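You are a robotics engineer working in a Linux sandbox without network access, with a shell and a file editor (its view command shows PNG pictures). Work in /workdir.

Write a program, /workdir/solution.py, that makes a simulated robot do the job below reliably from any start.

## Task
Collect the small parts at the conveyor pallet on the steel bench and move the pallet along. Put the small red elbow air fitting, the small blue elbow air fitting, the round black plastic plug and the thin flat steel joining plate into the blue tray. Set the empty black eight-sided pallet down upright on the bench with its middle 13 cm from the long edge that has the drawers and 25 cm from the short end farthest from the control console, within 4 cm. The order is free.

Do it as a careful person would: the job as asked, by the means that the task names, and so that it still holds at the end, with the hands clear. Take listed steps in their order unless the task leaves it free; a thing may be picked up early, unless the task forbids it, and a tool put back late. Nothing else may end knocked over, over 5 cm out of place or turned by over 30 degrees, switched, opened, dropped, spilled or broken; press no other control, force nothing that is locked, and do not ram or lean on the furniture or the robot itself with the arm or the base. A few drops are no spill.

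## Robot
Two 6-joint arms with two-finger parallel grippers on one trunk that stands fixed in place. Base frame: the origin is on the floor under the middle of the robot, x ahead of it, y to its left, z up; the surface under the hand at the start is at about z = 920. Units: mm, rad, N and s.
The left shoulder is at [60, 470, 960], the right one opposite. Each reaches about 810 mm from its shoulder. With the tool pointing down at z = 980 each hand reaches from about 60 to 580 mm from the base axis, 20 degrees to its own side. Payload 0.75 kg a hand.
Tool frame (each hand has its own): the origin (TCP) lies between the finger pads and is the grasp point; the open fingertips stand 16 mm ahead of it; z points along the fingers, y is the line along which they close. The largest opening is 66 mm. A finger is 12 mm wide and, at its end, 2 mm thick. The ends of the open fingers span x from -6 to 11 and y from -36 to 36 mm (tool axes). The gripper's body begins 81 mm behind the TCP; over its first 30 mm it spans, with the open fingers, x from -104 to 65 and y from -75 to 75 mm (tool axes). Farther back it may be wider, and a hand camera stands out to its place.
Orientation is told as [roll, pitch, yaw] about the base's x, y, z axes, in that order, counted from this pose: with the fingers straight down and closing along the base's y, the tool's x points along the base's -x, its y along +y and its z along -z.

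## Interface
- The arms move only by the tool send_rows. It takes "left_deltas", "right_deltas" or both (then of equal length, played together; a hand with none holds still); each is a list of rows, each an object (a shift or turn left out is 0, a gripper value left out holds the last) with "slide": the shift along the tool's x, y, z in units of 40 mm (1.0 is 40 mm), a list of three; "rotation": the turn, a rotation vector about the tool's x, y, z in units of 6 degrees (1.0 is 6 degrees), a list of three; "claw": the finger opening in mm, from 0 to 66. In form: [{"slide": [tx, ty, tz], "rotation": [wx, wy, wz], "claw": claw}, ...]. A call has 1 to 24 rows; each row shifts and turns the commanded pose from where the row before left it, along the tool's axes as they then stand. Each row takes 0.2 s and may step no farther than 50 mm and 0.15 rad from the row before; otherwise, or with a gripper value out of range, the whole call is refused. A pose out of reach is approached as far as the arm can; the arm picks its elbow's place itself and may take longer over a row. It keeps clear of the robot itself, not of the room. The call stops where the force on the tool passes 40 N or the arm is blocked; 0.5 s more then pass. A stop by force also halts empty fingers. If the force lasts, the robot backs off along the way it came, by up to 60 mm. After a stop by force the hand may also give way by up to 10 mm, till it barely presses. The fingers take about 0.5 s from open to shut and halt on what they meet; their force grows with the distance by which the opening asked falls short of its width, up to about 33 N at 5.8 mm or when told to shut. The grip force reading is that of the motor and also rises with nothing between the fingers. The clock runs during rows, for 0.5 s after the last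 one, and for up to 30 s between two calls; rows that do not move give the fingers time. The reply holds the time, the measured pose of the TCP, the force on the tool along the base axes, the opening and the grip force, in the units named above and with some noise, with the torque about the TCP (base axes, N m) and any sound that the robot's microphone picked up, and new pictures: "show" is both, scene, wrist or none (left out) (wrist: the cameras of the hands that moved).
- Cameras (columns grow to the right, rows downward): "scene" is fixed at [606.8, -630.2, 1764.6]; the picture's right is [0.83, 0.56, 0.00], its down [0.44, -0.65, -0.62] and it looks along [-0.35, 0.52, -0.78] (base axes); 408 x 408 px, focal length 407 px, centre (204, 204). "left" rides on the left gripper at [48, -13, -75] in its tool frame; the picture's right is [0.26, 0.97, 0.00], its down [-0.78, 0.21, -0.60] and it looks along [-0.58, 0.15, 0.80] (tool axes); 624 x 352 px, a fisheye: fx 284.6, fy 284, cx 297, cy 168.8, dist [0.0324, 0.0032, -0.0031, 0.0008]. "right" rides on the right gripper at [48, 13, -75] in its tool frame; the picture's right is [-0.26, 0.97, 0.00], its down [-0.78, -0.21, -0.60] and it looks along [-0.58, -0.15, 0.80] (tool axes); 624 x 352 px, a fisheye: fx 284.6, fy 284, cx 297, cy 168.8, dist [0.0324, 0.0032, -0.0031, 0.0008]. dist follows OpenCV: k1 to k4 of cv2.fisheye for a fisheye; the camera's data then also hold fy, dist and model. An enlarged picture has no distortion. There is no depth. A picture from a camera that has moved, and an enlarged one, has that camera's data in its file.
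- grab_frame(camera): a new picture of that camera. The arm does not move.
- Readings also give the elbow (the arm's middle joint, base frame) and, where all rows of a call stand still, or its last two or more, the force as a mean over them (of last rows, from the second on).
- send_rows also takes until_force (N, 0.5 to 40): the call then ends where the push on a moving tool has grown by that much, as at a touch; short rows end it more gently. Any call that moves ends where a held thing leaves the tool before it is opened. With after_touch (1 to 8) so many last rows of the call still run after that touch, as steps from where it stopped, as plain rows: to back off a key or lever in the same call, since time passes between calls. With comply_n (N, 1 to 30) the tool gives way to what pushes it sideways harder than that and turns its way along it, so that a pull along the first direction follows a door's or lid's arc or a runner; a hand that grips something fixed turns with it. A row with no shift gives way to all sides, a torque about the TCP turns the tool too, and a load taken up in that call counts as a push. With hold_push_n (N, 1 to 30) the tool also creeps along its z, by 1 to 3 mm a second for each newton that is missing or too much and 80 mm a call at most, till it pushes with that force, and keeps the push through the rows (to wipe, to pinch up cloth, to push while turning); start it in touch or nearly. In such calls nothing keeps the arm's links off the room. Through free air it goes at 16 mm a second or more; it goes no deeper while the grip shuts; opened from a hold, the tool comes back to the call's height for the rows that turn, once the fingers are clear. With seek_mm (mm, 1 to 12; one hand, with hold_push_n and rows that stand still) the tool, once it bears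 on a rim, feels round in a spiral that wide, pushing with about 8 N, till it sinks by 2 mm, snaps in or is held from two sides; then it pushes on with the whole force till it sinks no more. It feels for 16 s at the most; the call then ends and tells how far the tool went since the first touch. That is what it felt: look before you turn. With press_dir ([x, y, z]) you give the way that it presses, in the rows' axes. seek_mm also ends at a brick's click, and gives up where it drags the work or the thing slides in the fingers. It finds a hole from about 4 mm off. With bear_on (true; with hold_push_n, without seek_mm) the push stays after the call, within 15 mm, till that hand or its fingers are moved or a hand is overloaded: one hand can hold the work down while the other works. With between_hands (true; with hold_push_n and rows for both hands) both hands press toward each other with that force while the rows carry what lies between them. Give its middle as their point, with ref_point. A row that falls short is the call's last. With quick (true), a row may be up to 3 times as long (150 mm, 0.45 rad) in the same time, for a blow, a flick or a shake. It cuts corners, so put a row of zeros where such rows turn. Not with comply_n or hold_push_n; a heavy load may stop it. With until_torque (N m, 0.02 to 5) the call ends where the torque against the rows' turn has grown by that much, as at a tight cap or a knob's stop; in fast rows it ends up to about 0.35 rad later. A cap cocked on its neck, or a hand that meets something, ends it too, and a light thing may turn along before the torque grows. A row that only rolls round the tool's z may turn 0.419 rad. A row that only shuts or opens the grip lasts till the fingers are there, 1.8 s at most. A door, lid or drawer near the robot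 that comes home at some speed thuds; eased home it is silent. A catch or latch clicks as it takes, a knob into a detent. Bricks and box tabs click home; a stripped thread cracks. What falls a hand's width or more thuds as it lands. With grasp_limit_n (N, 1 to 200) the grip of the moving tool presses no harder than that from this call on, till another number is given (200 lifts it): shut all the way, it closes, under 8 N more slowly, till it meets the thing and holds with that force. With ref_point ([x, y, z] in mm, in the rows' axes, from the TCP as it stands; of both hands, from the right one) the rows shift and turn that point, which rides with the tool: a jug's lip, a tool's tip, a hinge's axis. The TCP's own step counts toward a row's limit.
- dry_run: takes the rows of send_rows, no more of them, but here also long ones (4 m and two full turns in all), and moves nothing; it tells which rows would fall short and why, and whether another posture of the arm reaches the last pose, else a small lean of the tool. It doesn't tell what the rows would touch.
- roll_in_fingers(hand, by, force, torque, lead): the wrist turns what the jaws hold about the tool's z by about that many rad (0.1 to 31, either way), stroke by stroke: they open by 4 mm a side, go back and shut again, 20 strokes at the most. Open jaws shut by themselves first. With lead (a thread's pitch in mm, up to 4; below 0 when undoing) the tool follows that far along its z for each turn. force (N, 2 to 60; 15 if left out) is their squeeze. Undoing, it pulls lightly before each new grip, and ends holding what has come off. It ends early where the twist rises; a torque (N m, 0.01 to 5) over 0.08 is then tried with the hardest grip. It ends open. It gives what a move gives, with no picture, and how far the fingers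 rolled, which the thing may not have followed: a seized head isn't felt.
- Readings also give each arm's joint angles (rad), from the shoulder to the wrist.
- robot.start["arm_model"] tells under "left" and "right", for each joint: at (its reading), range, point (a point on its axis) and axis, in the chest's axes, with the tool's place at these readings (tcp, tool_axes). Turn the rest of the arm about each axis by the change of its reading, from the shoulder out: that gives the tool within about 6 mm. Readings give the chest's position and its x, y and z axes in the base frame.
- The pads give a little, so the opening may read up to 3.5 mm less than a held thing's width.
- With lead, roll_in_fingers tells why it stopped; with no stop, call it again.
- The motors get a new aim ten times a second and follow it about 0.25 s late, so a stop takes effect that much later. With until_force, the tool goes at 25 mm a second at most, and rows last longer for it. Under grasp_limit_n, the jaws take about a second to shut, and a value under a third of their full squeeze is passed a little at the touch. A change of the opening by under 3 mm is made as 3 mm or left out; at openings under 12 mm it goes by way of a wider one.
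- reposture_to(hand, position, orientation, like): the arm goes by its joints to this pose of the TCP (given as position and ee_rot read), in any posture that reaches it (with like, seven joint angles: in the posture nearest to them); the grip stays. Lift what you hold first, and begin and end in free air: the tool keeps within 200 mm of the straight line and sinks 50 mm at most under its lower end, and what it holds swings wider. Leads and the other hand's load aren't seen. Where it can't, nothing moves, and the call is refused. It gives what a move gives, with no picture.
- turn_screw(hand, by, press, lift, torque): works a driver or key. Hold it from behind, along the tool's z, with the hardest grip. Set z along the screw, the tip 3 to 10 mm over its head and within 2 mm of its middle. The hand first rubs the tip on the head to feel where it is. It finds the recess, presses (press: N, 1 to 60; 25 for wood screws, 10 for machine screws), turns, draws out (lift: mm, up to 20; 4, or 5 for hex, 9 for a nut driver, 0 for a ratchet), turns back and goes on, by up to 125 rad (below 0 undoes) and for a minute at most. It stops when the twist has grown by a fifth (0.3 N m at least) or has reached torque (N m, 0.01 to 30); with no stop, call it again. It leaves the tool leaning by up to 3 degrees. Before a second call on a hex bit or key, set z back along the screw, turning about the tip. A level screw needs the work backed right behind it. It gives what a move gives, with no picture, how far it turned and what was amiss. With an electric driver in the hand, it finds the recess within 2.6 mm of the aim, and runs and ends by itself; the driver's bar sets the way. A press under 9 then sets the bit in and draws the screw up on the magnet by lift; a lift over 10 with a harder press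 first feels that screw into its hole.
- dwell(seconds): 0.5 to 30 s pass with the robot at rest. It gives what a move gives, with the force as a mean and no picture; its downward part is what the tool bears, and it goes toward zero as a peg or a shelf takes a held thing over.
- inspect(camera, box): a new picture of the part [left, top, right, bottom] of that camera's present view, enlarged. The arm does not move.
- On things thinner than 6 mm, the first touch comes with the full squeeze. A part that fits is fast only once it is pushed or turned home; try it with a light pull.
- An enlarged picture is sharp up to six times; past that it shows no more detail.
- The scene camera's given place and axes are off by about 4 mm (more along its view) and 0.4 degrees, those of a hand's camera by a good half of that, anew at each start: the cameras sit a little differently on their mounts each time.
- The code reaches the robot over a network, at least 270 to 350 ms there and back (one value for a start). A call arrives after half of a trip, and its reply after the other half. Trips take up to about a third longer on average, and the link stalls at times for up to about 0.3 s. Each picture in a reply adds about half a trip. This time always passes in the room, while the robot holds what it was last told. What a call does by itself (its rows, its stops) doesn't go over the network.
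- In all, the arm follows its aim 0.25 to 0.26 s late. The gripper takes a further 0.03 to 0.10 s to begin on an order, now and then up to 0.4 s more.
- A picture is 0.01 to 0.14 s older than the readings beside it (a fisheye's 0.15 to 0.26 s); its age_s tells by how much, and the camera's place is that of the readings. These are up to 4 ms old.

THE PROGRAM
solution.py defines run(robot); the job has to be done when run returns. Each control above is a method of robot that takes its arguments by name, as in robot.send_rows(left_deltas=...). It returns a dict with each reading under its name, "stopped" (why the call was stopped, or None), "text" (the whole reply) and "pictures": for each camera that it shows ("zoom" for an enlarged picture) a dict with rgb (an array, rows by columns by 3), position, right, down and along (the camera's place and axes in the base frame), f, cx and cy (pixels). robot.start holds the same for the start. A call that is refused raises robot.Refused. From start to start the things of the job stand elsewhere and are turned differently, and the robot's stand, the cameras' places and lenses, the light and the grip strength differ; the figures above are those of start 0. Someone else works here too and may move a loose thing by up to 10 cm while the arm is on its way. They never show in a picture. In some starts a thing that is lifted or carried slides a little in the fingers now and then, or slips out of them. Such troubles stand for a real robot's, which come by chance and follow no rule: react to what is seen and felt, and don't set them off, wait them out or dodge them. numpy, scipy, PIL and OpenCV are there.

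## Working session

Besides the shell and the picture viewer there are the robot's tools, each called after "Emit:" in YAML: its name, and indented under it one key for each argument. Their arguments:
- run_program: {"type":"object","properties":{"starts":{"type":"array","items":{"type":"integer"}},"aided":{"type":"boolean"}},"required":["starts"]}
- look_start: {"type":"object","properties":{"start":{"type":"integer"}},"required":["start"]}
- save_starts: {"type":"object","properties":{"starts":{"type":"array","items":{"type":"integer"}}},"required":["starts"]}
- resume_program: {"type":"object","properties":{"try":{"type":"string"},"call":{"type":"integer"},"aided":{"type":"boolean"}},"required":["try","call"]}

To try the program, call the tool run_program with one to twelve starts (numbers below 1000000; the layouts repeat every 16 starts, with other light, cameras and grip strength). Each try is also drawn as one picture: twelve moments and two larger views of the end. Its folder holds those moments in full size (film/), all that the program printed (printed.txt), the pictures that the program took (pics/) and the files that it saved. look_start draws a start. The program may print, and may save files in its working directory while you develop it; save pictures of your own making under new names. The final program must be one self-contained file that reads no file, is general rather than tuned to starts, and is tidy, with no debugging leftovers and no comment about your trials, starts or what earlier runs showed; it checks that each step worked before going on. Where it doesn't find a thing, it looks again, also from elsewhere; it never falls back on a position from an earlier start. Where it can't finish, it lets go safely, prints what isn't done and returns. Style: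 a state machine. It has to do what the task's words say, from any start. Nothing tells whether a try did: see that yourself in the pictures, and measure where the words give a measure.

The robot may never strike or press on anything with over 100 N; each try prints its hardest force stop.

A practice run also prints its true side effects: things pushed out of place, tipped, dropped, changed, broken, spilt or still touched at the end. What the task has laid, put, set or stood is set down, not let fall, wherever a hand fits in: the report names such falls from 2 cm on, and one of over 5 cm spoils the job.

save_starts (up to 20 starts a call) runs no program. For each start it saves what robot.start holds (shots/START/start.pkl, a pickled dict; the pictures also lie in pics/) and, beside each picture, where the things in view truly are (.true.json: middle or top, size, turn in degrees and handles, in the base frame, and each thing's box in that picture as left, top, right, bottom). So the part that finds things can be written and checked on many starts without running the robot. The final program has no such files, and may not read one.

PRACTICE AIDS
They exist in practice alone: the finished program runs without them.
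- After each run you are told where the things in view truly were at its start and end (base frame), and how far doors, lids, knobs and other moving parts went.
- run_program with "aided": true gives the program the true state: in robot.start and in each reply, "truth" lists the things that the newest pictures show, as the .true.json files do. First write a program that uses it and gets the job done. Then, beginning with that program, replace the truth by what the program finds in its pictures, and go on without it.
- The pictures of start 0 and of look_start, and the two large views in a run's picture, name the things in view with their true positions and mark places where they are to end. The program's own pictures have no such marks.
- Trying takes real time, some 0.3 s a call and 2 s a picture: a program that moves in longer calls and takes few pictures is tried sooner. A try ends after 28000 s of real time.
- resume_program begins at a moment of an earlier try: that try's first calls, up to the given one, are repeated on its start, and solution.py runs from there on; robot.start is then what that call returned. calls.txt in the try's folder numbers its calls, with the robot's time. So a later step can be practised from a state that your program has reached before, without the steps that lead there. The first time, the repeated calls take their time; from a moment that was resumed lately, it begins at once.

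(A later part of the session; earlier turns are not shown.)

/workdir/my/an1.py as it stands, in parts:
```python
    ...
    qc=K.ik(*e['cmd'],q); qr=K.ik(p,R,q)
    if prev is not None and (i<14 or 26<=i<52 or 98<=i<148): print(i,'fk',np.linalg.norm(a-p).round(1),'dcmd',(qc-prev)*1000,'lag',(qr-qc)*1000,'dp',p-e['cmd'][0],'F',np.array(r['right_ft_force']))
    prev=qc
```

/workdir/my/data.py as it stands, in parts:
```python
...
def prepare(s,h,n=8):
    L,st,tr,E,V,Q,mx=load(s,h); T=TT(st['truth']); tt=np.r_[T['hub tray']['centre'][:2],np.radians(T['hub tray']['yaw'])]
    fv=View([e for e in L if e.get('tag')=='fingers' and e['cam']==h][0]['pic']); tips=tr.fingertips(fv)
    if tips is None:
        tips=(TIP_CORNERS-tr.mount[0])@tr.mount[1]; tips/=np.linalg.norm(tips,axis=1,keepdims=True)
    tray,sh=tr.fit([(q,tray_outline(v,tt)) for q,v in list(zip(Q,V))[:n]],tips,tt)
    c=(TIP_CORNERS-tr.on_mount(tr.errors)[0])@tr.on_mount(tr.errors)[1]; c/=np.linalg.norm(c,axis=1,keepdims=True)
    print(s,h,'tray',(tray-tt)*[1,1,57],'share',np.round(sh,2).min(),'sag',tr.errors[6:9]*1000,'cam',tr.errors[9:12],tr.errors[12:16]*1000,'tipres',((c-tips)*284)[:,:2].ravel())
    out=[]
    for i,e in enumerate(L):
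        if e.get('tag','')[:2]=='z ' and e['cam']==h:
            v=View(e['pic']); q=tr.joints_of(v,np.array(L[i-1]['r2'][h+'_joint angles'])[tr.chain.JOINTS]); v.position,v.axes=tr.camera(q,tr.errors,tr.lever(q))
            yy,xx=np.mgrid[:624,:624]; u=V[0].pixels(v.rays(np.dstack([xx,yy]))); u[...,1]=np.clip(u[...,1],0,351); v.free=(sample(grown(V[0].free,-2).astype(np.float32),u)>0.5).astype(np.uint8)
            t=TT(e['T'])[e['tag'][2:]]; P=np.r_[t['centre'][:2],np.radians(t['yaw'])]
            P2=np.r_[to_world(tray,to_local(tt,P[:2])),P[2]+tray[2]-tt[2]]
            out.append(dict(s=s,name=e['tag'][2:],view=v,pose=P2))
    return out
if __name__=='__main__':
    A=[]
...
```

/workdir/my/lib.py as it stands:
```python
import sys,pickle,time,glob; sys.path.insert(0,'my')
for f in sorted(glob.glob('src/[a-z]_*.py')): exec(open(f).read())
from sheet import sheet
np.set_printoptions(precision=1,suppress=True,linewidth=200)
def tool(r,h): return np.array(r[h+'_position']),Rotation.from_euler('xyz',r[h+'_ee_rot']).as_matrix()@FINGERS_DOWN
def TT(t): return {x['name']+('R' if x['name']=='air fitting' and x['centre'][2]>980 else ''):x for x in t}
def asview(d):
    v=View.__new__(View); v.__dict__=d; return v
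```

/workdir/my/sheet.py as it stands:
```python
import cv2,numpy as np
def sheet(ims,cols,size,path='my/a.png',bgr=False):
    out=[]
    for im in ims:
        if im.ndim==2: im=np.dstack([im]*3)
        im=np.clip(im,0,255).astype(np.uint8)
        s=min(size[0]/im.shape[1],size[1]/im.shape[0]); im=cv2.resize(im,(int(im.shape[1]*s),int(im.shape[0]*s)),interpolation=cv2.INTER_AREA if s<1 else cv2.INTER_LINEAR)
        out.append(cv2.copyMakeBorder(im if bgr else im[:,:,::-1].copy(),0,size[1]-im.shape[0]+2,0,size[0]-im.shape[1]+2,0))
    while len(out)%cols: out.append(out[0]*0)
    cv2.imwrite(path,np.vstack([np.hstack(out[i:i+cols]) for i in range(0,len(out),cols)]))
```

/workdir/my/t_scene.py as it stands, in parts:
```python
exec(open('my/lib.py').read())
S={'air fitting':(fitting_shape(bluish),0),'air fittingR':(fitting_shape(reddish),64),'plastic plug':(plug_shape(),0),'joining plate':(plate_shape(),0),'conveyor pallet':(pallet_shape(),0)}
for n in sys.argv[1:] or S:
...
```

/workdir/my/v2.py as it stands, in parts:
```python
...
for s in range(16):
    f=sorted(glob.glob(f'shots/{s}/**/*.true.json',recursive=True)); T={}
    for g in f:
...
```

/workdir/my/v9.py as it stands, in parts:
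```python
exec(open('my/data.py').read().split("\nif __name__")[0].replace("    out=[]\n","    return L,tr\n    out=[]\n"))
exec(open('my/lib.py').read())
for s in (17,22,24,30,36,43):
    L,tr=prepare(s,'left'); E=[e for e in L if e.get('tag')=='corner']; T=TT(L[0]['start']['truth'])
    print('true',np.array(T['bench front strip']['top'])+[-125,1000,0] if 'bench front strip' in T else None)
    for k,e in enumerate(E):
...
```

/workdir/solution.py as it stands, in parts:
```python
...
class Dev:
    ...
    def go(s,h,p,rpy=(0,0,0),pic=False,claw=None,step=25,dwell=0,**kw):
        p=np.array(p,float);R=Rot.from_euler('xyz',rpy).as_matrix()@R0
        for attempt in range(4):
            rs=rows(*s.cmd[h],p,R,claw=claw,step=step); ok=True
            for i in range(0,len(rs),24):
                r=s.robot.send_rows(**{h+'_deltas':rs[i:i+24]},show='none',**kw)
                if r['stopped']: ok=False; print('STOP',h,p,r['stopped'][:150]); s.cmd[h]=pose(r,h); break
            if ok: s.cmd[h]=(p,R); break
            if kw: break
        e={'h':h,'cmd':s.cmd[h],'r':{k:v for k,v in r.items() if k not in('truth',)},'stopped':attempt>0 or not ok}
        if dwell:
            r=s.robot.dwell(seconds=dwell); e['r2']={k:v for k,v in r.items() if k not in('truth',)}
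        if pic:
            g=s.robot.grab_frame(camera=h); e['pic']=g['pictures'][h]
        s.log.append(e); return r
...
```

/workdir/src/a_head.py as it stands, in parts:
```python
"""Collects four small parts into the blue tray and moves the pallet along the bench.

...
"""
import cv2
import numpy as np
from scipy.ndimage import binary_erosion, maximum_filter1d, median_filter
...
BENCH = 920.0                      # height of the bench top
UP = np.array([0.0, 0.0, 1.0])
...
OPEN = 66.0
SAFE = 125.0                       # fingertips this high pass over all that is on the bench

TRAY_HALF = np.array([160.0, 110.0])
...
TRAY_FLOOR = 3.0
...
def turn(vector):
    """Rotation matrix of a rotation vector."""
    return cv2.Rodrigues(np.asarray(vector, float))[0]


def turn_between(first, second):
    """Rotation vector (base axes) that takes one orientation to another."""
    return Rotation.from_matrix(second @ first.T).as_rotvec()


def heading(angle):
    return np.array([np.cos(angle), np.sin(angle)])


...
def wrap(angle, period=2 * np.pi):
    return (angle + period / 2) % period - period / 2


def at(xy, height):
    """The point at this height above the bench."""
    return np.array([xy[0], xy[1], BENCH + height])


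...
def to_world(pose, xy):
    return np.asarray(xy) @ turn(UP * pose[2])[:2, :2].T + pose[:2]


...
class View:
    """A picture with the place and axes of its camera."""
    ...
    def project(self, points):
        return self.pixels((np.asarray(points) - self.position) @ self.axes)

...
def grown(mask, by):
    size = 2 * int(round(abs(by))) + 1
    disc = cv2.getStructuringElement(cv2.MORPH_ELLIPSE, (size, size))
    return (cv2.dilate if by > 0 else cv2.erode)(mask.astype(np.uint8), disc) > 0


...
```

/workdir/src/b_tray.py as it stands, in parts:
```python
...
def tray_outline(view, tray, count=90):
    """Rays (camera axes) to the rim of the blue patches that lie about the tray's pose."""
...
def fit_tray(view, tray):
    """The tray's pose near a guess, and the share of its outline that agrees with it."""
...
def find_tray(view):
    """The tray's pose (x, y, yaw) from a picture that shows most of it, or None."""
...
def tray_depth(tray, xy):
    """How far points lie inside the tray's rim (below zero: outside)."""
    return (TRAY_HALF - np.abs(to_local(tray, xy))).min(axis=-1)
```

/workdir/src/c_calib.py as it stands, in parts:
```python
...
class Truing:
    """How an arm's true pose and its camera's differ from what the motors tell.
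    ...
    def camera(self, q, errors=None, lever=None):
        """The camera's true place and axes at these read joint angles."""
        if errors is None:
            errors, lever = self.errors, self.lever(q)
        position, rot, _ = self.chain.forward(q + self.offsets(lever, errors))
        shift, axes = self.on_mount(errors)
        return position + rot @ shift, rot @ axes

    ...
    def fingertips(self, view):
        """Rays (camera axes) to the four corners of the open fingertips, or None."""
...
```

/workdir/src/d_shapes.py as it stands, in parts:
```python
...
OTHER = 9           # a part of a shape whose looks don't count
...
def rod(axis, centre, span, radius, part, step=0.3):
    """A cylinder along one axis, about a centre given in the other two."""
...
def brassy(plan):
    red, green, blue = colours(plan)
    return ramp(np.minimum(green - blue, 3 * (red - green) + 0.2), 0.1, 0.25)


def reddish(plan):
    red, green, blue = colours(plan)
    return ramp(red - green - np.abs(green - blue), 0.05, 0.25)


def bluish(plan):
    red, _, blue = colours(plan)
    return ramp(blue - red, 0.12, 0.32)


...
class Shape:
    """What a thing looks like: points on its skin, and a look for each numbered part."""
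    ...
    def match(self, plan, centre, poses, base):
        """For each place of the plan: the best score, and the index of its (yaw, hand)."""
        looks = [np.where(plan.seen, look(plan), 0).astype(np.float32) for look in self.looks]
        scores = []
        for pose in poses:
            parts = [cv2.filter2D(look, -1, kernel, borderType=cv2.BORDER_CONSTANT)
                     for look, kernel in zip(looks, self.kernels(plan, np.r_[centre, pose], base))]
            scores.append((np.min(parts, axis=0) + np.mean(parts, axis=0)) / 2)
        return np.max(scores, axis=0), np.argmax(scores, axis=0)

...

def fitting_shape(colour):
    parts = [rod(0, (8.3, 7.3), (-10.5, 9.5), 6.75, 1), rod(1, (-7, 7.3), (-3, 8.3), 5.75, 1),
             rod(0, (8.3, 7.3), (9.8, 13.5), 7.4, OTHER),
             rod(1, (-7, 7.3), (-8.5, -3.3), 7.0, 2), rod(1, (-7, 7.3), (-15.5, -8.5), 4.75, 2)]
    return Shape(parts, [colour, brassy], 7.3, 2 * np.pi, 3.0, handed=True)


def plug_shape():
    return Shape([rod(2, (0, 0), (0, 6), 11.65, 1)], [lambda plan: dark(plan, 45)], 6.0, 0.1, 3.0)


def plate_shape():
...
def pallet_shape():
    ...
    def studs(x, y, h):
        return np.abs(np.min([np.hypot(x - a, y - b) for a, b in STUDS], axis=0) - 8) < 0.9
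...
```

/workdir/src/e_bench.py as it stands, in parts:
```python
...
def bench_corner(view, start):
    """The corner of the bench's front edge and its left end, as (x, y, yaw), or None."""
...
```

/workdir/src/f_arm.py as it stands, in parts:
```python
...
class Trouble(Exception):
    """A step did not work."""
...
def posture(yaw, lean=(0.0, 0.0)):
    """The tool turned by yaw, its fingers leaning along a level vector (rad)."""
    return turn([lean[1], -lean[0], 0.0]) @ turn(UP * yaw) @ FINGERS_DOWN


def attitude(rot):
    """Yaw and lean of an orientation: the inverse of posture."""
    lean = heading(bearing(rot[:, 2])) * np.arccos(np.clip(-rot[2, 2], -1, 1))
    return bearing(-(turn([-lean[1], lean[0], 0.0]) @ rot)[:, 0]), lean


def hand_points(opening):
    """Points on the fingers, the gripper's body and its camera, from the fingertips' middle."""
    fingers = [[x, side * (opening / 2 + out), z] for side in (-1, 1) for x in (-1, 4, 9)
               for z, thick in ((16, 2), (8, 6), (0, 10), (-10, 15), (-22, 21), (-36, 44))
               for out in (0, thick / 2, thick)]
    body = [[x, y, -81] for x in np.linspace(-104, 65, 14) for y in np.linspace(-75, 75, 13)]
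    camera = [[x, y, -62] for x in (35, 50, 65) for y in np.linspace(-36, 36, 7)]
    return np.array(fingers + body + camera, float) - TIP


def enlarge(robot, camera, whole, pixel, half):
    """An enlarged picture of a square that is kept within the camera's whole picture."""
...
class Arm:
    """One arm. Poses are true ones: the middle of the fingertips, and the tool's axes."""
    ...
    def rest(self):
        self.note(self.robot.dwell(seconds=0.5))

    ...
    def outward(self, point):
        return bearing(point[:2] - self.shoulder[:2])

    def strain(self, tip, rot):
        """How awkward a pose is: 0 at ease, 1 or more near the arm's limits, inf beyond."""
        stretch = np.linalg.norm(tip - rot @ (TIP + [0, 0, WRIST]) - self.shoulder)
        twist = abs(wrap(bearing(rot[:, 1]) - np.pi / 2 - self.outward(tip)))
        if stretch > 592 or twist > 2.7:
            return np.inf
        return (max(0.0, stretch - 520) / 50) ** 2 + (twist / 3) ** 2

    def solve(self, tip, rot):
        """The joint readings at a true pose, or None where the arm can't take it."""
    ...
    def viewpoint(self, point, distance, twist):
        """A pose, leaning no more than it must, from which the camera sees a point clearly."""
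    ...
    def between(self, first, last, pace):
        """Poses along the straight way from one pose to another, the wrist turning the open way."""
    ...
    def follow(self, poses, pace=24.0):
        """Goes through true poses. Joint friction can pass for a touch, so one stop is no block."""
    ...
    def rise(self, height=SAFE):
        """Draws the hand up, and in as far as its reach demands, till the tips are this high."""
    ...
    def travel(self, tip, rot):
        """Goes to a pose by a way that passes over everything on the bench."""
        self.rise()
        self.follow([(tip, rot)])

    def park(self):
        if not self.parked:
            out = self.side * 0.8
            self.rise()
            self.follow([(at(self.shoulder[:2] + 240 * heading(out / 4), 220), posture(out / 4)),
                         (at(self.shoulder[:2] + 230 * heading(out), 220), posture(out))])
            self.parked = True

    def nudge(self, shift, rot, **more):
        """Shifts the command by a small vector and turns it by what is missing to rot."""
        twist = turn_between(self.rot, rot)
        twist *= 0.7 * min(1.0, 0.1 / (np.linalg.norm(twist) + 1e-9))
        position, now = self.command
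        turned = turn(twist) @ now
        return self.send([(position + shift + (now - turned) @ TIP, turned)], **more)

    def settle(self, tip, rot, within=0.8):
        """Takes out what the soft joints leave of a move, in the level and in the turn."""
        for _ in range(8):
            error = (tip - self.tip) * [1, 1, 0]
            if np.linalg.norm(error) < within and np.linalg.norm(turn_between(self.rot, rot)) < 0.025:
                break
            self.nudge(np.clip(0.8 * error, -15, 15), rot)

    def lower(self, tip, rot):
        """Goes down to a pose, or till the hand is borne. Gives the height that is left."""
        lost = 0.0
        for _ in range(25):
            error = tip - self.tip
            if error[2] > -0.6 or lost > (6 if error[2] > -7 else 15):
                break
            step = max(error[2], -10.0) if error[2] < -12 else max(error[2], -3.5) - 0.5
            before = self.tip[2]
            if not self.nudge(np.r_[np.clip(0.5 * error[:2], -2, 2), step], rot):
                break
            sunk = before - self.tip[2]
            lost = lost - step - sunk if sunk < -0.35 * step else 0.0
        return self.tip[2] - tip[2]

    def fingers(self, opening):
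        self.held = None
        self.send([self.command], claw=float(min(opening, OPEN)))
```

```bash
cd /workdir; cat > src/g_things.py <<'E'


# ---------------------------------------------------------------- the things and their grips

# place and angle (of the closing line) in the thing's axes; contact and tips are heights
Grip = namedtuple('Grip', 'place angle width opening contact tips rolls cost')
Hold = namedtuple('Hold', 'tip rot lean roll grip')
LEANS = (0.0, 0.1, -0.1, 0.2, -0.2, 0.3, -0.3, 0.45, -0.45, 0.6, -0.6, 0.75, -0.75)
ROLLS = (0.0, 0.12, -0.12)


class Thing:
    """A thing of the job, with what is known of it."""

    def __init__(self, name, shape, sure, grips, bulk, steps, stiff):
        self.name, self.shape, self.grips = name, shape, grips
        self.sure = sure        # least score of a match in a hand's picture
        self.bulk = bulk        # points that bound it
        self.steps = steps      # (radius, top) of cylinders that hold it
        self.stiff = stiff      # cost of gripping it, or setting it down, aslant
        self.in_tray = shape    # its shape against the tray's blue
        self.pose = None        # x, y, yaw, hand
        self.base = 0.0         # height of what it lies on
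        self.leads = []         # places where it may be
        self.done = False

    def points(self):
        xy = to_world(self.pose, self.bulk[:, :2] * [1, self.pose[3]])
        return np.c_[xy, BENCH + self.base + self.bulk[:, 2]]

    def holds(self):
        """The ways to grip it where it lies, each with its cost."""
        for grip, flip, lean in product(self.grips, (0, np.pi), LEANS):
            place = to_world(self.pose, np.multiply(grip.place, [1, self.pose[3]]))
            yaw = self.pose[2] + self.pose[3] * grip.angle + np.pi / 2 + flip
            for roll in grip.rolls:
                rot = hand_turn(yaw, lean, roll)
                tips = grip.tips + 4.7 * abs(np.sin(lean)) + 0.5 * grip.width * abs(roll)
                tip = at(place, self.base + grip.contact) + rot[:, 2] * (grip.contact - max(tips, 1)) / -rot[2, 2]
                tip[2] = BENCH + self.base + tips
                yield grip.cost + self.stiff * abs(lean) + 8 * abs(roll), Hold(tip, rot, lean, roll, grip)


def hand_turn(yaw, lean, roll):
    """The tool leaning about its closing line, and that line rolled out of the level."""
    return posture(yaw, lean * heading(yaw) + roll * heading(yaw + np.pi / 2))


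def make_fitting(name, colour):
    shape = fitting_shape([colour, brassy])
    grips = [Grip((0.5, 7.5), 0.0, 26.0, 44.0, 7.3, 2.0, ROLLS, 0.0),
             Grip((-6.5, -0.2), np.pi / 2, 30.5, 48.0, 7.3, 2.0, ROLLS, 0.4)]
    return Thing(name, shape, 0.5, grips, shape.points[::200, :3], [(20, 15)], 1.5)


def make_parts():
    plug, plate = plug_shape(), plate_shape()
    round_grips = [Grip((0, 0), angle, 23.3, 42.0, 3.0, -1.5, ROLLS, 0.0) for angle in np.arange(0, np.pi, 0.2)]
    flat_grips = [Grip((0, 0), 0.0, 22.0, 40.0, 2.0, -3.0, [0.0], 0.0),
                  Grip((0, 0), np.pi / 2, 60.0, OPEN, 2.0, -3.0, [0.0], 5.0)]
    blue = make_fitting('the blue fitting', bluish)
    blue.in_tray = fitting_shape([None, lone_brass])
    return [Thing('the plastic plug', plug, 0.68, round_grips, plug.points[::150, :3], [(13, 6)], 3.0),
            Thing('the joining plate', plate, 0.58, flat_grips, plate.points[::150, :3] * [1, 1, 0], [(32, 3)], 4.0),
            blue, make_fitting('the red fitting', reddish)]


def make_pallet():
    """It is gripped by the boss in its middle, with the fingers between the studs."""
    grips = [Grip((0, 0), np.radians(angle), 34.0, 42.0, 49.0, 44.0, [0.0], 0.0) for angle in (45, 105, 165)]
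    bulk = np.array([np.r_[77 * heading(angle), 0] for angle in np.arange(0, 2 * np.pi, 0.2)])
    return Thing('the pallet', pallet_shape(), 0.27, grips, bulk, [(76, 30), (42, 52), (17, 64)], 5.0)


class Bench:
    """What stands on the bench, and plans that keep clear of it."""

    def __init__(self):
        self.parts, self.pallet = make_parts(), make_pallet()
        self.things = self.parts + [self.pallet]
        self.tray = None
        self.goal = None        # where the pallet belongs

    def support(self, thing, xy):
        """The height of what a thing would lie on at this place."""
        if thing is not self.pallet and self.pallet.pose is not None:
            away = np.linalg.norm(xy[:2] - self.pallet.pose[:2])
            for radius, top in reversed(self.pallet.steps):
                if away < radius:
                    return float(top)
        return 0.0

    def matches(self, view, thing, centre, reach, count=1):
        """What looks like the thing within reach of a centre: (score, pose, base), best first."""
        guises = [(thing.shape, 0.0)]
        if thing is not self.pallet:
            if thing.in_tray is not thing.shape and tray_depth(self.tray, centre) > -reach:
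                guises.append((thing.in_tray, 0.0))
            if thing is self.parts[-1] and self.pallet.pose is not None:
                away = np.linalg.norm(centre[:2] - self.pallet.pose[:2])
                guises += [(thing.shape, top) for radius, top in self.pallet.steps if away < radius + 1.5 * reach]
        found = []
        for shape, base in guises:
            for score, pose in shape.search(view, centre, reach, base, count):
                fitting = shape is thing.shape or tray_depth(self.tray, pose) > 0
                if fitting and self.support(thing, pose) == base:
                    found.append((score, pose, base))
        return sorted(found, key=lambda match: -match[0])

    def arrived(self, thing):
        if thing is self.pallet:
            return np.linalg.norm(thing.pose[:2] - self.goal) < 14
        return thing.base == 0 and tray_depth(self.tray, thing.pose) > 8

    def shortfall(self, points, margin, moved, above=0.0):
        """By how much points must rise to clear the tray's wall and the other things."""
        tops = np.where(np.abs(tray_depth(self.tray, points) - 2) < 3 + margin, 22.0, -np.inf)
        for thing in self.things:
            if thing is not moved and thing.pose is not None:
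                away = np.linalg.norm(points[:, :2] - thing.pose[:2], axis=1)
                for radius, top in thing.steps:
                    if thing.base + top > above:
                        tops = np.where(away < radius + margin, np.maximum(tops, thing.base + top), tops)
        return (BENCH + tops + margin - points[:, 2]).max()

    def choose(self, arm, thing, options, above=0.0):
        """The cheapest of these holds that the arm reaches with room for the hand, or None."""
        costed = []
        for cost, hold in options:
            cost += arm.strain(hold.tip + HOVER * UP, hold.rot)
            if np.isfinite(cost):
                hand = hand_points(hold.grip.opening) @ hold.rot.T + hold.tip
                costed.append((cost, hold, hand))
        costed.sort(key=lambda option: option[0])
        for margin, limit in ((8, 2.5), (4, 6.0), (1, np.inf)):
            for cost, hold, hand in costed:
                if cost > limit:
                    break
                if (hand[hand_points(0)[:, 2] < -60, 2].min() > BENCH + 10 + margin
                        and self.shortfall(hand, margin, thing, above) <= 0
                        and all(arm.solve(hold.tip + lift * UP, hold.rot) is not None for lift in (0, HOVER))):
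                    return hold
        return None

    def plan_grip(self, arm, thing):
        return self.choose(arm, thing, thing.holds(), thing.base)

    def plan_tray(self, arm, thing, hold):
        """How the hand that holds a part sets it down on a free place in the tray."""
        load = (thing.points() - hold.tip) @ hold.rot
        ends = np.array([[x, y * hold.grip.opening / 2, 0] for x in (-5, 5) for y in (-1, 1)])
        others = [part.pose[:2] for part in self.parts if part is not thing and part.pose is not None]
        grid = product(*[np.linspace(28 - half, half - 28, int(half / 12)) for half in TRAY_HALF])
        options = []
        for spot in to_world(self.tray, list(grid)):
            room = min([np.linalg.norm(spot - other) for other in others] + [np.inf])
            if room < 55:
                continue
            cost = (np.linalg.norm(spot - thing.pose[:2]) / 400 + max(0, 55 - tray_depth(self.tray, spot)) / 25
                    + max(0, 80 - room) / 40)
            for twist, lean in product((0, 0.6, -0.6, 1.2, -1.2, np.pi - 0.6, 0.6 - np.pi), LEANS):
                rot = hand_turn(arm.outward(spot) + twist, lean, hold.roll)
                turned = load @ rot.T
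                tip = np.r_[spot - turned[:, :2].mean(axis=0), BENCH + TRAY_FLOOR]
                tip[2] -= min(turned[:, 2].min(), (ends @ rot.T)[:, 2].min())
                if tray_depth(self.tray, turned + tip).min() > 12:
                    options.append((cost + 2 * thing.stiff * abs(lean - hold.lean),
                                    hold._replace(tip=tip, rot=rot, lean=lean)))
        return self.choose(arm, thing, options)

    def plan_goal(self, arm, hold):
        """How the hand that holds the pallet sets it down at its goal, turned as little as will do."""
        options = []
        for angle in np.arange(-1.5, 1.6, 0.25):
            swing = turn(UP * angle)
            tip = at(self.goal, 0) + swing @ (hold.tip - at(self.pallet.pose, 0))
            options.append((2 * abs(angle), hold._replace(tip=tip, rot=swing @ hold.rot)))
        return self.choose(arm, self.pallet, options)

    def plan_way(self, arm, thing, hold, end):
        """Poses that carry a thing from one hold to another, low but clear of all in between."""
        load = (thing.points() - hold.tip) @ hold.rot
        points = np.vstack([load, hand_points(hold.grip.width)])
        least = 12.0 if thing is self.pallet else 28.0
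        level = [(at(each.tip, 0), each.rot) for each in (hold, end)]
        poses = [level[0]] + arm.between(*level, 14.0)
        lifts = [max(least - (load @ rot.T)[:, 2].min(), self.shortfall(points @ rot.T + tip, 12, thing))
                 for tip, rot in poses]
        return [(tip + lift * UP, rot) for (tip, rot), lift in zip(poses, maximum_filter1d(lifts, 3))]
E
cat > src/h_job.py <<'E'


# ---------------------------------------------------------------- the job

# Poses for learning an arm's errors: distance from the shoulder, swing from the tray's
# bearing, height of the fingertips, twist and lean of the hand.
SURVEY = [(330, 0.0, 240, 0.0, 0.0), (420, 0.35, 150, -0.9, 0.0), (470, 0.1, 125, 0.0, 0.0),
          (540, 0.0, 145, 0.9, 0.3), (380, -0.2, 135, 1.0, 0.0), (560, 0.15, 125, -0.7, 0.3),
          (360, 0.5, 125, -0.6, 0.0), (500, 0.05, 215, 0.4, 0.3)]
PLACES = [np.array([x, y], float) for x in (340, 470, 600) for y in range(-450, 400, 135)]
GOAL = np.array([130.0, -250.0])    # from the corner of the drawers' edge and the far short end
TRIES = 6


class Job:
    """The state machine. Each state is a method that gives the next one."""

    def __init__(self, robot):
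        self.robot = robot
        self.left, self.right = self.arms = [Arm(robot, 'left'), Arm(robot, 'right')]
        self.bench = Bench()
        self.arm = self.left
        self.thing = self.hold = None
        self.scanned = False
        self.unchecked = False      # something was moved since all things were last seen
        self.tries = Counter()

    def run(self):
        state = self.choose
        while state:
            try:
                state = state()
            except (Trouble, self.robot.Refused) as trouble:
                print(f'{state.__name__}: {trouble}')
                state = None if state == self.finish else self.recover

    def may(self, task):
        """Counts a try at a task, and tells whether it is still allowed."""
        self.tries[task] += 1
        return self.tries[task] <= TRIES

    def use(self, arm):
        """Gives an arm the bench for itself."""
        for other in self.arms:
            if other is not arm:
                self.arm = other
                other.park()
        self.arm = arm
        return arm

    def arm_for(self, place):
        return self.use(min(self.arms, key=lambda arm: np.linalg.norm(place[:2] - arm.shoulder[:2])))

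    def scene(self):
        return View(self.robot.grab_frame(camera='scene')['pictures']['scene'])

    # ---- looking

    def spot(self, thing, place, reach):
        """Looks for a thing about a place with the hand's camera, and notes it if it is there."""
        bench = self.bench
        height = thing.shape.level + bench.support(thing, place)
        view = self.arm.view(at(place, height), reach + thing.shape.radius)
        if thing is bench.parts[-1]:
            for score, pose, _ in bench.matches(view, bench.pallet, place, reach + 40):
                if score > bench.pallet.sure:
                    bench.pallet.pose = pose
        for score, pose, base in bench.matches(view, thing, place, reach)[:1]:
            if score > thing.sure:
                return pose, base
        return None

    def look(self, thing, place, distance, twist, reach):
        arm = self.arm_for(place)
        height = thing.shape.level + self.bench.support(thing, place)
        pose = arm.viewpoint(at(place, height), distance, twist)
        if pose is None:
            return None
        arm.travel(*pose)
        return self.spot(thing, place, reach)

    def confirm(self, thing, place):
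        """Takes a place as the thing's only when a look from another side finds it there too."""
        for twist in (0.0, 0.7, -0.7):
            seen = self.look(thing, place, 140, twist, 75)
            if seen is None:
                return False
            if np.linalg.norm(seen[0][:2] - place) < 20:
                thing.pose, thing.base = seen
                return True
            place = seen[0][:2]
        return False

    def scan(self, things):
        """Gets leads to things from the scene camera."""
        self.use(None)
        whole = self.scene()
        found = {thing: [] for thing in things}
        for centre in map(np.array, product((370.0, 560.0), range(-420, 400, 180))):
            point = at(centre, 10)
            pixel = whole.project(point)
            if np.abs(pixel - whole.centre).max() > 1.25 * whole.centre[0]:
                continue
            half = 150 * whole.focal[0] / np.linalg.norm(point - whole.position)
            view = enlarge(self.robot, 'scene', whole, pixel, half)
            for thing in reversed(things):
                found[thing] += self.bench.matches(view, thing, centre, 110, 2)
                found[thing].sort(key=lambda match: -match[0])
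                if thing is self.bench.pallet and found[thing] and found[thing][0][0] > thing.sure:
                    thing.pose = found[thing][0][1]
        for thing, matches in found.items():
            thing.leads = []
            for score, pose, _ in matches:
                if score > 0.7 * thing.sure and all(np.linalg.norm(pose[:2] - lead) > 40 for lead in thing.leads):
                    thing.leads.append(pose[:2])
            del thing.leads[3:]

    def leads(self, thing):
        """Places to look for a thing: the likely ones, then what wider and wider searches show."""
        last = thing.leads[0] if thing.leads else self.bench.tray[:2]
        yield from thing.leads
        for twist in (-0.6, 1.2) if thing.leads else ():
            seen = self.look(thing, last, 230, twist, 130)
            if seen:
                yield seen[0][:2]
        self.scan([thing])
        yield from thing.leads
        for place in sorted(PLACES, key=lambda each: np.linalg.norm(each - last) + 300 * (each[1] * last[1] < 0)):
            seen = self.look(thing, place, 210, -0.4, 110)
            if seen:
                yield seen[0][:2]

    def track_tray(self):
        """Brings the tray's pose up to date, in case someone has moved it."""
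        view = self.arm.view()
        tray, share = fit_tray(view, self.bench.tray)
        if share < 0.6:
            again = find_tray(self.scene())
            if again is None:
                return
            tray, share = fit_tray(view, again)
            tray = tray if share > 0.6 else again
        self.bench.tray = tray

    # ---- states

    def choose(self):
        """Takes up the first step that is still to do."""
        bench = self.bench
        if bench.tray is None:
            return self.locate_tray if self.may('tray') else self.finish
        if not self.scanned:
            self.scan(bench.things)
            self.scanned = True
        for thing in bench.things:
            if not thing.done and self.may(thing):
                self.thing = thing
                return self.search
        if self.unchecked:
            self.unchecked = False
            for thing in bench.things:
                if thing.done:
                    thing.done = False
                    self.tries[thing] -= 1
            return self.choose
        return self.finish

    def locate_tray(self):
        """Finds the tray, and with its help the true poses of both arms."""
        self.use(None)
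        tray = find_tray(self.scene())
        for arm in self.arms:
            if tray is None:
                self.use(arm).travel(at([300, 130 * arm.side], 260), posture(-0.6 * arm.side))
                tray = find_tray(arm.view())
        if tray is None:
            raise Trouble('the tray is not to be seen')
        for arm in reversed(self.arms):
            if not arm.trued:
                tray = self.true_up(self.use(arm), tray)
        if self.bench.goal is None:
            self.bench.goal = self.measure_goal(self.use(self.left))
        self.bench.tray = tray
        return self.choose

    def true_up(self, arm, tray):
        tips = []
        for x, y, yaw in ((320, 390, 0), (340, 330, 0.3), (390, 400, -0.3), (420, 340, 0.6), (320, 300, -0.6)):
            arm.travel(at([x, y * arm.side], SAFE), posture(yaw * arm.side))
            rays = arm.truing.fingertips(enlarge(self.robot, arm.name, arm.whole, np.array([300, 130]), 130))
            tips += [] if rays is None else [rays]
            if len(tips) == 2:
                break
        if not tips:
            raise Trouble('the fingertips are not to be made out')
        sightings = []
        for radius, swing, height, twist, lean in SURVEY:
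            out = arm.outward(tray) + arm.side * swing
            arm.travel(at(arm.shoulder[:2] + radius * heading(out), height),
                       posture(out + arm.side * twist, lean * heading(out)))
            rays = tray_outline(arm.view(), tray)
            sightings.append((arm.joints, rays))
        tray, shares = arm.truing.fit(sightings, np.mean(tips, axis=0), tray)
        if np.sort(shares)[1] < 0.55:
            arm.truing.errors = Truing.USUAL.copy()
            raise Trouble('the views of the tray do not agree')
        arm.trued = True
        arm.rest()
        return tray

    def measure_goal(self, arm):
        """The pallet's goal. The console is to the robot's right, so the far short end is the left one."""
        goals = []
        for x, y, yaw in ((280, 420, 0.3), (300, 480, -0.9), (260, 470, -0.3), (280, 560, -0.3), (280, 680, -0.3)):
            arm.travel(at([x, y], 245), posture(yaw))
            corner = bench_corner(arm.view(), np.array([430.0, 370.0]))
            if corner is not None:
                goal = to_world(corner, GOAL)
                for other in goals:
                    if np.linalg.norm(goal - other) < 20:
                        return (goal + other) / 2
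                goals.append(goal)
        raise Trouble("the bench's corner is not to be seen")

    def search(self):
        """Finds the thing. If it is where it belongs, it is done."""
        thing = self.thing
        if not any(self.confirm(thing, place) for place in self.leads(thing)):
            self.tries[thing] += 2
            raise Trouble(f'{thing.name} is not to be found')
        thing.leads = [thing.pose[:2]]
        if thing is not self.bench.pallet and tray_depth(self.bench.tray, thing.pose) > -40:
            self.track_tray()
        thing.done = self.bench.arrived(thing)
        if thing is self.bench.pallet and not self.bench.parts[-1].done and self.bench.parts[-1].base > 0:
            thing.done = False
            raise Trouble('the pallet is not empty')
        return self.choose if thing.done else self.aim

    def aim(self):
        """Brings the open fingers over the thing, and measures it from there till it stays put."""
        thing, arm = self.thing, self.arm
        for _ in range(3):
            hold = self.bench.plan_grip(arm, thing)
            if hold is None:
                raise Trouble(f'there is no room to grip {thing.name}')
            over = hold.tip + HOVER * UP
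            arm.rise()
            arm.follow([(over + 45 * UP - 10 * np.r_[heading(arm.outward(over)), 0], hold.rot), (over, hold.rot)])
            arm.settle(over, hold.rot, 2.5)
            before = thing.pose
            seen = self.spot(thing, before[:2], 40)
            if seen is None:
                raise Trouble(f'{thing.name} is no longer there')
            thing.pose, thing.base = seen
            thing.leads = [thing.pose[:2]]
            same = [each for _, each in thing.holds() if each.grip is hold.grip and each[2:4] == hold[2:4]]
            self.hold = min(same, key=lambda each: np.linalg.norm(turn_between(each.rot, hold.rot)))
            if (np.linalg.norm(self.hold.tip - hold.tip) < 9
                    and np.linalg.norm(turn_between(self.hold.rot, hold.rot)) < 0.2):
                return self.grip
        raise Trouble(f'{thing.name} does not stay put')

    def grip(self):
        """Goes down round the thing, shuts the fingers and checks what they hold."""
        thing, arm, hold = self.thing, self.arm, self.hold
        self.unchecked = True
        arm.fingers(hold.grip.opening)
        arm.settle(hold.tip, hold.rot)
        if arm.lower(hold.tip, hold.rot) > 5 - min(hold.grip.tips, 0):
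            raise Trouble(f'the fingers came down on something beside {thing.name}')
        arm.fingers(0)
        if not -5.5 < arm.width - hold.grip.width < 3:
            raise Trouble(f'the fingers shut to {arm.width} mm on {thing.name}')
        arm.held = arm.width
        self.hold = hold._replace(tip=np.r_[hold.tip[:2], max(arm.tip[2], BENCH + thing.base)])
        return self.carry

    def carry(self):
        """Carries the thing to just above the place where it belongs."""
        thing, arm, bench = self.thing, self.arm, self.bench
        for _ in range(3):
            tray = bench.tray
            end = bench.plan_goal(arm, self.hold) if thing is bench.pallet else bench.plan_tray(arm, thing, self.hold)
            if end is None:
                raise Trouble(f'the place for {thing.name} is out of reach')
            way = bench.plan_way(arm, thing, self.hold, end)
            arm.lift(*way[0])
            arm.follow(way[1:], 15.0)
            arm.settle(*way[-1], 2.0)
            thing.move(self.hold, end)
            self.hold = end
            if thing is bench.pallet:
                return self.release
            self.track_tray()
            if abs(tray_depth(bench.tray, end.tip) - tray_depth(tray, end.tip)) < 10 or tray_depth(bench.tray, end.tip) > 45:
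                return self.release
        raise Trouble('the tray does not stay put')

    def release(self):
        """Sets the thing down and lets go of it."""
        arm, hold = self.arm, self.hold
        arm.lower(hold.tip - 2 * UP, hold.rot)
        self.let_go()
        return self.search

    def let_go(self):
        arm = self.arm
        arm.fingers(max(arm.width, self.hold.grip.opening) if self.hold else OPEN)
        arm.rise()
        arm.fingers(OPEN)
        self.hold = None

    def recover(self):
        """After a trouble: sets down what the hand may hold, and clears the hand from the bench."""
        if not self.may('recover ' + str(self.tries['recover'] // TRIES)) or self.tries['recover'] > 40:
            return self.finish
        self.tries['recover'] += 1
        arm = self.arm
        if self.hold:
            self.thing.leads = [arm.tip[:2]] + self.thing.leads[:1]
        if arm.held:
            arm.lower(at(arm.tip, 0), arm.rot)
        self.let_go()
        return self.choose

    def finish(self):
        """Tells what is not done, and parks the arms."""
        missing = [thing.name for thing in self.bench.things if not thing.done]
        print('Not done: ' + ', '.join(missing) if missing else 'All parts are in the tray and the pallet is in place.')
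        self.use(None)


def run(robot):
    Job(robot).run()
E
python - <<'E'
s=open('/workdir/src/a_head.py').read()
s=s.replace('import cv2\n','from collections import Counter, namedtuple\nfrom itertools import product\n\nimport cv2\n')
s=s.replace("SAFE = 125.0 ","HOVER = 32.0                       # the last look at a thing is from this high over its grip\nSAFE = 125.0 ")
open('/workdir/src/a_head.py','w').write(s)
s=open('/workdir/src/d_shapes.py').read()
s=s.replace("""def fitting_shape(colour):
    parts = [rod(0, (8.3, 7.3), (-10.5, 9.5), 6.75, 1), rod(1, (-7, 7.3), (-3, 8.3), 5.75, 1),
             rod(0, (8.3, 7.3), (9.8, 13.5), 7.4, OTHER),
             rod(1, (-7, 7.3), (-8.5, -3.3), 7.0, 2), rod(1, (-7, 7.3), (-15.5, -8.5), 4.75, 2)]
    return Shape(parts, [colour, brassy], 7.3""","""def fitting_shape(looks):
    \"\"\"Part 1 is the brass hexagon and thread, part 2 the coloured elbow.\"\"\"
    parts = [rod(1, (-7, 7.3), (-8.5, -3.3), 7.0, 1), rod(1, (-7, 7.3), (-15.5, -8.5), 4.75, 1),
             rod(0, (8.3, 7.3), (-10.5, 9.5), 6.75, 2), rod(1, (-7, 7.3), (-3, 8.3), 5.75, 2),
             rod(0, (8.3, 7.3), (9.8, 13.5), 7.4, OTHER)]
    return Shape(parts, looks, 7.3""")
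s=s.replace("""def bluish(""","""def lone_brass(plan):
    \"\"\"Brass with no red beside it: all that tells the blue fitting from the tray.\"\"\"
    return brassy(plan) * ~grown(grown(reddish(plan) > 0.8, -1.5 / plan.step), 20 / plan.step)


def bluish(""")
s=s.replace("""        scores = []
        for pose in poses:""","""        if min(look.sum() for look in looks) * plan.step ** 2 < 20:
            poses = poses[:1]
        scores = []
        for pose in poses:""")
open('/workdir/src/d_shapes.py','w').write(s)
s=open('/workdir/src/g_things.py').read()
s=s.replace("fitting_shape([colour, brassy])","fitting_shape([brassy, colour])").replace("fitting_shape([None, lone_brass])","fitting_shape([lone_brass])")
s=s.replace("""    def holds(self):""","""    def move(self, first, last):
        \"\"\"Notes that the hand took it from one hold to another.\"\"\"
        swing = last.rot @ first.rot.T
        middle = last.tip + swing @ (at(self.pose, self.base) - first.tip)
        self.pose = np.r_[middle[:2], self.pose[2] + attitude(last.rot)[0] - attitude(first.rot)[0], self.pose[3]]
        self.base, self.leads = 0.0, [middle[:2]]

    def holds(self):""")
s=s.replace("""                hand = hand_points(hold.grip.opening) @ hold.rot.T + hold.tip
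                costed.append((cost, hold, hand))""","""                costed.append((cost, hold))""")
s=s.replace("""            for cost, hold, hand in costed:
                if cost > limit:
                    break
                if (hand[hand_points(0)[:, 2] < -60, 2].min() > BENCH + 10 + margin
""","""            for cost, hold in costed:
                if cost > limit:
                    break
                own = hand_points(hold.grip.opening)
                hand = own @ hold.rot.T + hold.tip
                if (hand[own[:, 2] < -60, 2].min() > BENCH + 10 + margin
""")
open('/workdir/src/g_things.py','w').write(s)
s=open('/workdir/src/f_arm.py').read()
s=s.replace("def hand_points(","@cache\ndef hand_points(")
s=s.replace("""    def lower(self""","""    def lift(self, tip, rot):
        \"\"\"Goes up to a pose, making up for the sag of the soft joints.\"\"\"
        if tip[2] > self.tip[2] + 3:
            self.follow([(tip, rot)], 8.0)
        for _ in range(4):
            if self.tip[2] < tip[2] - 3:
                self.nudge(UP * min(tip[2] - self.tip[2], 10), rot)

    def lower(self""")
open('/workdir/src/f_arm.py','w').write(s)
s=open('/workdir/src/a_head.py').read()
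s=s.replace("from itertools","from functools import cache\nfrom itertools")
open('/workdir/src/a_head.py','w').write(s)
E
cat > my/t_plan.py <<'E'
exec(open('my/lib.py').read())
import json,types
N={'the plastic plug':'plastic plug','the joining plate':'joining plate','the blue fitting':'air fitting','the red fitting':'air fittingR','the pallet':'conveyor pallet'}
def truth(s):
    T={}
    for g in sorted(glob.glob(f'shots/{s}/**/*.true.json',recursive=True)):
        j=json.load(open(g)); T.update(TT(j if isinstance(j,list) else j.get('things',j)))
    return T
if __name__=='__main__':
  B=Bench()
  for s in range(16):
    T=truth(s); rb=types.SimpleNamespace(start=pickle.load(open(f'shots/{s}/start.pkl','rb'))); A=[Arm(rb,'left'),Arm(rb,'right')]
    B.tray=np.r_[T['hub tray']['centre'][:2],np.radians(T['hub tray']['yaw'])]; B.goal=np.array(T['bench front strip']['top'][:2])+[5,750.]
    for th in B.things:
        t=T[N[th.name]]; th.pose=np.r_[t['centre'][:2],np.radians(t['yaw']),1]; th.base=64. if 'red' in th.name else 0.
    o=f'{s:2d}'; t0=time.time()
    for th in B.things:
        arm=A[0] if th.pose[1]>0 else A[1]; h=B.plan_grip(arm,th)
        if h is None: o+=' NOGRIP |'; continue
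        e=B.plan_goal(arm,h) if th is B.pallet else B.plan_tray(arm,th,h)
        if e is None: o+=' NOPLACE |'; continue
        w=B.plan_way(arm,th,h,e); ok=all(arm.solve(*p) is not None for p in w); th.move(h,e)
        o+=f" g{th.grips.index(h.grip)} l{h.lean:.1f}>{e.lean:.1f} r{h.roll:.1f} s{arm.strain(h.tip+32*UP,h.rot):.1f}>{arm.strain(e.tip+32*UP,e.rot):.1f} z{max(p[0][2] for p in w)-920:.0f} d{tray_depth(B.tray,th.pose):.0f}{'' if ok else ' BADWAY'}|"
    print(o,'%.0fs'%(time.time()-t0))
E
python my/t_plan.py
```

```text
 0 g15 l0.0>0.0 r0.0 s0.0>0.0 z34 d68| g0 l0.0>0.0 r0.0 s0.0>0.1 z34 d69| g0 l0.1>0.1 r0.0 s0.1>0.0 z36 d67| g0 l0.2>0.8 r0.0 s0.0>0.8 z79 d52| g2 l0.0>0.0 r0.0 s0.3>0.1 z56 d-280| 2s
 1 g9 l0.0>0.0 r0.0 s0.0>0.0 z34 d70| g0 l0.0>0.0 r0.0 s0.0>0.3 z34 d69| g0 l0.0>0.2 r0.0 s0.0>0.1 z37 d68| g1 l0.3>0.8 r0.0 s0.1>1.6 z79 d49| g0 l0.1>0.1 r0.0 s0.3>0.0 z56 d-293| 2s
 2 g0 l0.0>0.0 r0.0 s0.0>0.0 z34 d68| g0 l0.0>0.0 r0.0 s0.0>0.1 z34 d69| g0 l0.0>0.0 r0.0 s0.0>0.3 z36 d71| g1 l0.0>0.6 r0.0 s0.0>0.1 z78 d74| g0 l0.0>0.0 r0.0 s0.0>0.0 z56 d-280| 2s
 3 g3 l0.0>0.0 r0.0 s0.0>0.0 z34 d69| g0 l0.0>0.0 r0.0 s0.2>0.0 z34 d69| g0 l0.0>0.0 r0.0 s0.1>0.3 z36 d71| g1 l0.3>0.6 r0.0 s0.1>1.0 z79 d52| g0 l0.2>0.2 r0.0 s0.3>0.0 z57 d-280| 2s
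 4 g1 l0.0>0.0 r0.0 s0.0>0.0 z34 d70| g0 l0.0>0.0 r0.0 s0.0>0.0 z34 d69| g0 l0.0>0.0 r0.0 s0.1>0.0 z36 d67| g0 l0.1>0.5 r0.0 s0.1>0.4 z79 d49| g2 l0.0>0.0 r0.0 s0.1>0.1 z56 d-280| 2s
 5 g4 l0.0>0.0 r0.0 s0.0>0.0 z34 d69| g0 l0.0>0.0 r0.0 s0.2>0.3 z34 d69| g1 l0.0>0.0 r0.0 s0.1>0.3 z36 d70| g1 l0.1>0.6 r0.0 s0.1>0.1 z78 d73| g0 l0.0>0.0 r0.0 s0.3>0.1 z56 d-280| 2sTraceback (most recent call last):
  File "/workdir/my/t_plan.py", line 13, in <module>
    B.tray=np.r_[T['hub tray']['centre'][:2],np.radians(T['hub tray']['yaw'])]; B.goal=np.array(T['bench front strip']['top'][:2])+[5,750.]
                                                                                                ~^^^^^^^^^^^^^^^^^^^^^
KeyError: 'bench front strip'
```

```bash
cd /workdir; sed -i "s/B.goal=np.array(T\['bench front strip'\]\['top'\]\[:2\])+\[5,750.\]/B.goal=np.array(T['bench front strip']['top'][:2])+[5,750.] if 'bench front strip' in T else np.array([480.,300])/" my/t_plan.py
sed -i 's|max(0, 55 - tray_depth(self.tray, spot)) / 25|max(0, 55 - tray_depth(self.tray, spot)) / 45|; s|np.linspace(28 - half, half - 28, int(half / 12))|np.linspace(33 - half, half - 33, int(half / 12))|' src/g_things.py
python my/t_plan.py | cut -d'|' -f3,4,5,6
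cat > my/wrap.py <<'E'


# ---- development wrapper
import pickle as _pk, time as _tm
_N={'the plastic plug':'plastic plug','the joining plate':'joining plate','the blue fitting':'air fitting','the red fitting':'air fitting','the pallet':'conveyor pallet'}
class _Spy:
    def __init__(s,robot): s.r=robot; s.start=robot.start; s.Refused=robot.Refused; s.n=0; s.t=0; s.truth=None; s.log=open('log.txt','w'); s.views=[]
    def __getattr__(s,name):
        def f(**k):
            r=getattr(s.r,name)(**k); s.n+=1; s.t=r.get('t',s.t)
            if r.get('truth'): s.truth=r['truth']
            if r.get('stopped'): s.say('STOP',r['stopped'][:110])
            if name=='send_rows':
                h='left' if 'left_deltas' in k else 'right'; s.last=r; s.force=r[h+'_ft_force']
            return r
        return f
    def say(s,*a): print(f'[{s.n} {s.t:.0f}s]',*a,file=s.log,flush=True)
def run(robot):
    np.set_printoptions(precision=1,suppress=True,linewidth=200)
    spy=_Spy(robot)
    def trace(cls,name,show):
        f=getattr(cls,name)
        def g(self,*a,**k):
            try: r=f(self,*a,**k)
            except Exception as e: spy.say(name,'RAISED',repr(e)[:150]); raise
            m=show(self,a,r)
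            if m is not None: spy.say(name,m)
            return r
        g.__name__=name; setattr(cls,name,g)
    def seen(j,a,r):
        if r is None: return f'{a[0].name} none at {a[1]}'
        c=[np.array(t['centre']) for t in spy.truth or [] if t['name']==_N[a[0].name]]
        return f'{a[0].name} {r[0]*[1,1,57.3,1]} base {r[1]} err {min([r[0][:2]-x[:2] for x in c],key=np.linalg.norm) if c else None}'
    def matched(b,a,r):
        spy.views.append(dict(n=spy.n,name=a[1].name,lens=a[0].lens,position=a[0].position,axes=a[0].axes,free=np.packbits(a[0].free),centre=a[2],reach=a[3])) if a[0].free.shape[0]>500 else 0
        return f'{a[1].name} {[round(float(m[0]),2) for m in r]}' if a[0].free.shape[0]>500 else None
    trace(Job,'spot',seen); trace(Bench,'matches',matched)
    trace(Job,'scan',lambda j,a,r:{t.name:np.round(t.leads).tolist() for t in a[0]})
    trace(Truing,'fit',lambda t,a,r:f'{r[0]*[1,1,57.3]} {np.round(r[1],2).tolist()} {t.errors*np.r_[[1000]*9,1,1,1,[1000]*4]}')
    trace(Job,'measure_goal',lambda j,a,r:r); trace(Job,'track_tray',lambda j,a,r:j.bench.tray*[1,1,57.3])
    trace(Bench,'choose',lambda b,a,r:r and f'{r.tip} yaw {attitude(r.rot)[0]:.2f} lean {r.lean} roll {r.roll} w {r.grip.width} strain {a[0].strain(r.tip,r.rot):.1f}')
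    trace(Arm,'nudge',lambda m,a,r:f'   {a[0]} -> {m.tip} f {spy.force}')
    trace(Arm,'settle',lambda m,a,r:f'{m.tip-a[0]} rot {turn_between(a[1],m.rot)*57.3}')
    trace(Arm,'lower',lambda m,a,r:f'{m.tip-a[0]} z {m.tip[2]-920:.1f} rot {turn_between(a[1],m.rot)*57.3} f {spy.force}')
    trace(Arm,'lift',lambda m,a,r:f'{m.tip-a[0]} w {m.width}')
    trace(Arm,'fingers',lambda m,a,r:f'{a[0]:.0f} -> {m.width} at {m.tip}')
    for n in ('search','aim','grip','carry','release','recover'): trace(Job,n,lambda j,a,r:'-> '+r.__name__)
    trace(Job,'true_up',lambda j,a,r:None); trace(Job,'locate_tray',lambda j,a,r:None)
    try: Job(spy).run()
    finally:
        for v in spy.views: v['lens']={**v['lens'],'rgb':cv2.imencode('.jpg',v['lens']['rgb'],[1,96])[1]}
        _pk.dump(spy.views,open('views.pkl','wb')); print(f'calls {spy.n} t {spy.t:.0f} cpu {_tm.process_time():.0f}')
E
cat > build.sh <<'E'
cd /workdir; cat src/[a-z]_*.py > solution.py; [ "$1" = final ] || cat my/wrap.py >> solution.py; python -c "import ast;ast.parse(open('solution.py').read())"
E
sh build.sh
```

```text
 g0 l0.1>0.1 r0.0 s0.1>0.1 z36 d89| g0 l0.2>0.6 r0.0 s0.0>0.3 z80 d54| g2 l0.0>0.0 r0.0 s0.3>0.1 z56 d-280| 2s
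 g0 l0.0>0.1 r0.0 s0.0>0.2 z37 d51| g1 l0.3>0.8 r0.0 s0.1>1.1 z79 d53| g0 l0.1>0.1 r0.0 s0.3>0.0 z56 d-293| 2s
 g0 l0.0>0.0 r0.0 s0.0>0.1 z36 d76| g1 l0.0>0.5 r0.0 s0.0>0.2 z78 d57| g0 l0.0>0.0 r0.0 s0.0>0.0 z56 d-280| 3s
 g0 l0.0>0.0 r0.0 s0.1>0.1 z36 d54| g1 l0.3>0.8 r0.0 s0.1>0.2 z79 d56| g0 l0.2>0.2 r0.0 s0.3>0.0 z57 d-280| 2s
 g0 l0.0>0.0 r0.0 s0.1>0.0 z36 d70| g0 l0.1>0.5 r0.0 s0.1>0.2 z79 d35| g2 l0.0>0.0 r0.0 s0.1>0.1 z56 d-280| 2s
 g1 l0.0>0.0 r0.0 s0.1>0.1 z36 d53| g1 l0.1>0.5 r0.0 s0.1>0.2 z78 d56| g0 l0.0>0.0 r0.0 s0.3>0.1 z56 d-280| 2s
 g0 l0.5>0.5 r0.0 s0.0>0.1 z38 d73| g1 l0.3>0.5 r0.0 s0.0>0.6 z79 d55| g1 l0.2>0.2 r0.0 s0.3>0.0 z57 d-280| 3s
 g0 l0.0>0.0 r0.0 s0.1>0.0 z36 d54| g0 l0.0>0.3 r0.0 s0.2>0.4 z78 d54| g1 l0.0>0.0 r0.0 s0.0>0.0 z56 d-272| 2s
 g0 l0.0>0.0 r0.0 s0.0>0.0 z36 d54| g1 l0.6>0.6 r0.0 s0.1>0.7 z80 d54| g1 l0.5>0.5 r0.0 s0.5>0.0 z58 d-280| 2s
 g0 l0.0>0.0 r0.0 s0.2>0.1 z36 d55| g0 l0.0>0.5 r0.0 s0.1>0.4 z78 d55| g2 l0.0>0.0 r0.0 s0.0>0.0 z56 d-280| 3s
 g0 l0.0>0.0 r0.0 s0.0>0.1 z36 d76| g0 l0.0>0.3 r0.0 s0.0>0.0 z78 d35| g2 l0.0>0.0 r0.0 s0.0>0.0 z56 d-280| 3s
 g0 l0.0>0.0 r0.0 s0.1>0.1 z36 d76| g1 l0.2>0.5 r0.0 s0.0>0.2 z79 d55| g1 l0.1>0.1 r0.0 s0.2>0.0 z56 d-280| 3s
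 g0 l0.2>0.2 r0.0 s0.1>0.1 z37 d54| g1 l0.5>0.5 r0.0 s0.2>0.4 z80 d34| g0 l0.3>0.3 r0.0 s0.9>0.0 z57 d-280| 3s
 g0 l0.0>0.0 r0.0 s0.0>0.2 z36 d54| g0 l0.0>0.5 r0.0 s0.3>0.2 z78 d55| g1 l0.0>0.0 r0.0 s0.0>0.0 z56 d-280| 2s
 g0 l0.1>0.2 r0.0 s0.0>0.0 z36 d56| g0 l0.5>0.5 r0.0 s0.3>0.0 z80 d51| g1 l0.2>0.2 r0.0 s0.3>0.0 z57 d-262| 3s
 g0 l0.0>0.2 r0.0 s0.0>0.3 z37 d55| g0 l0.3>0.3 r0.0 s0.0>0.3 z79 d52| g2 l0.2>0.2 r0.0 s0.3>0.0 z57 d-280| 3s
```

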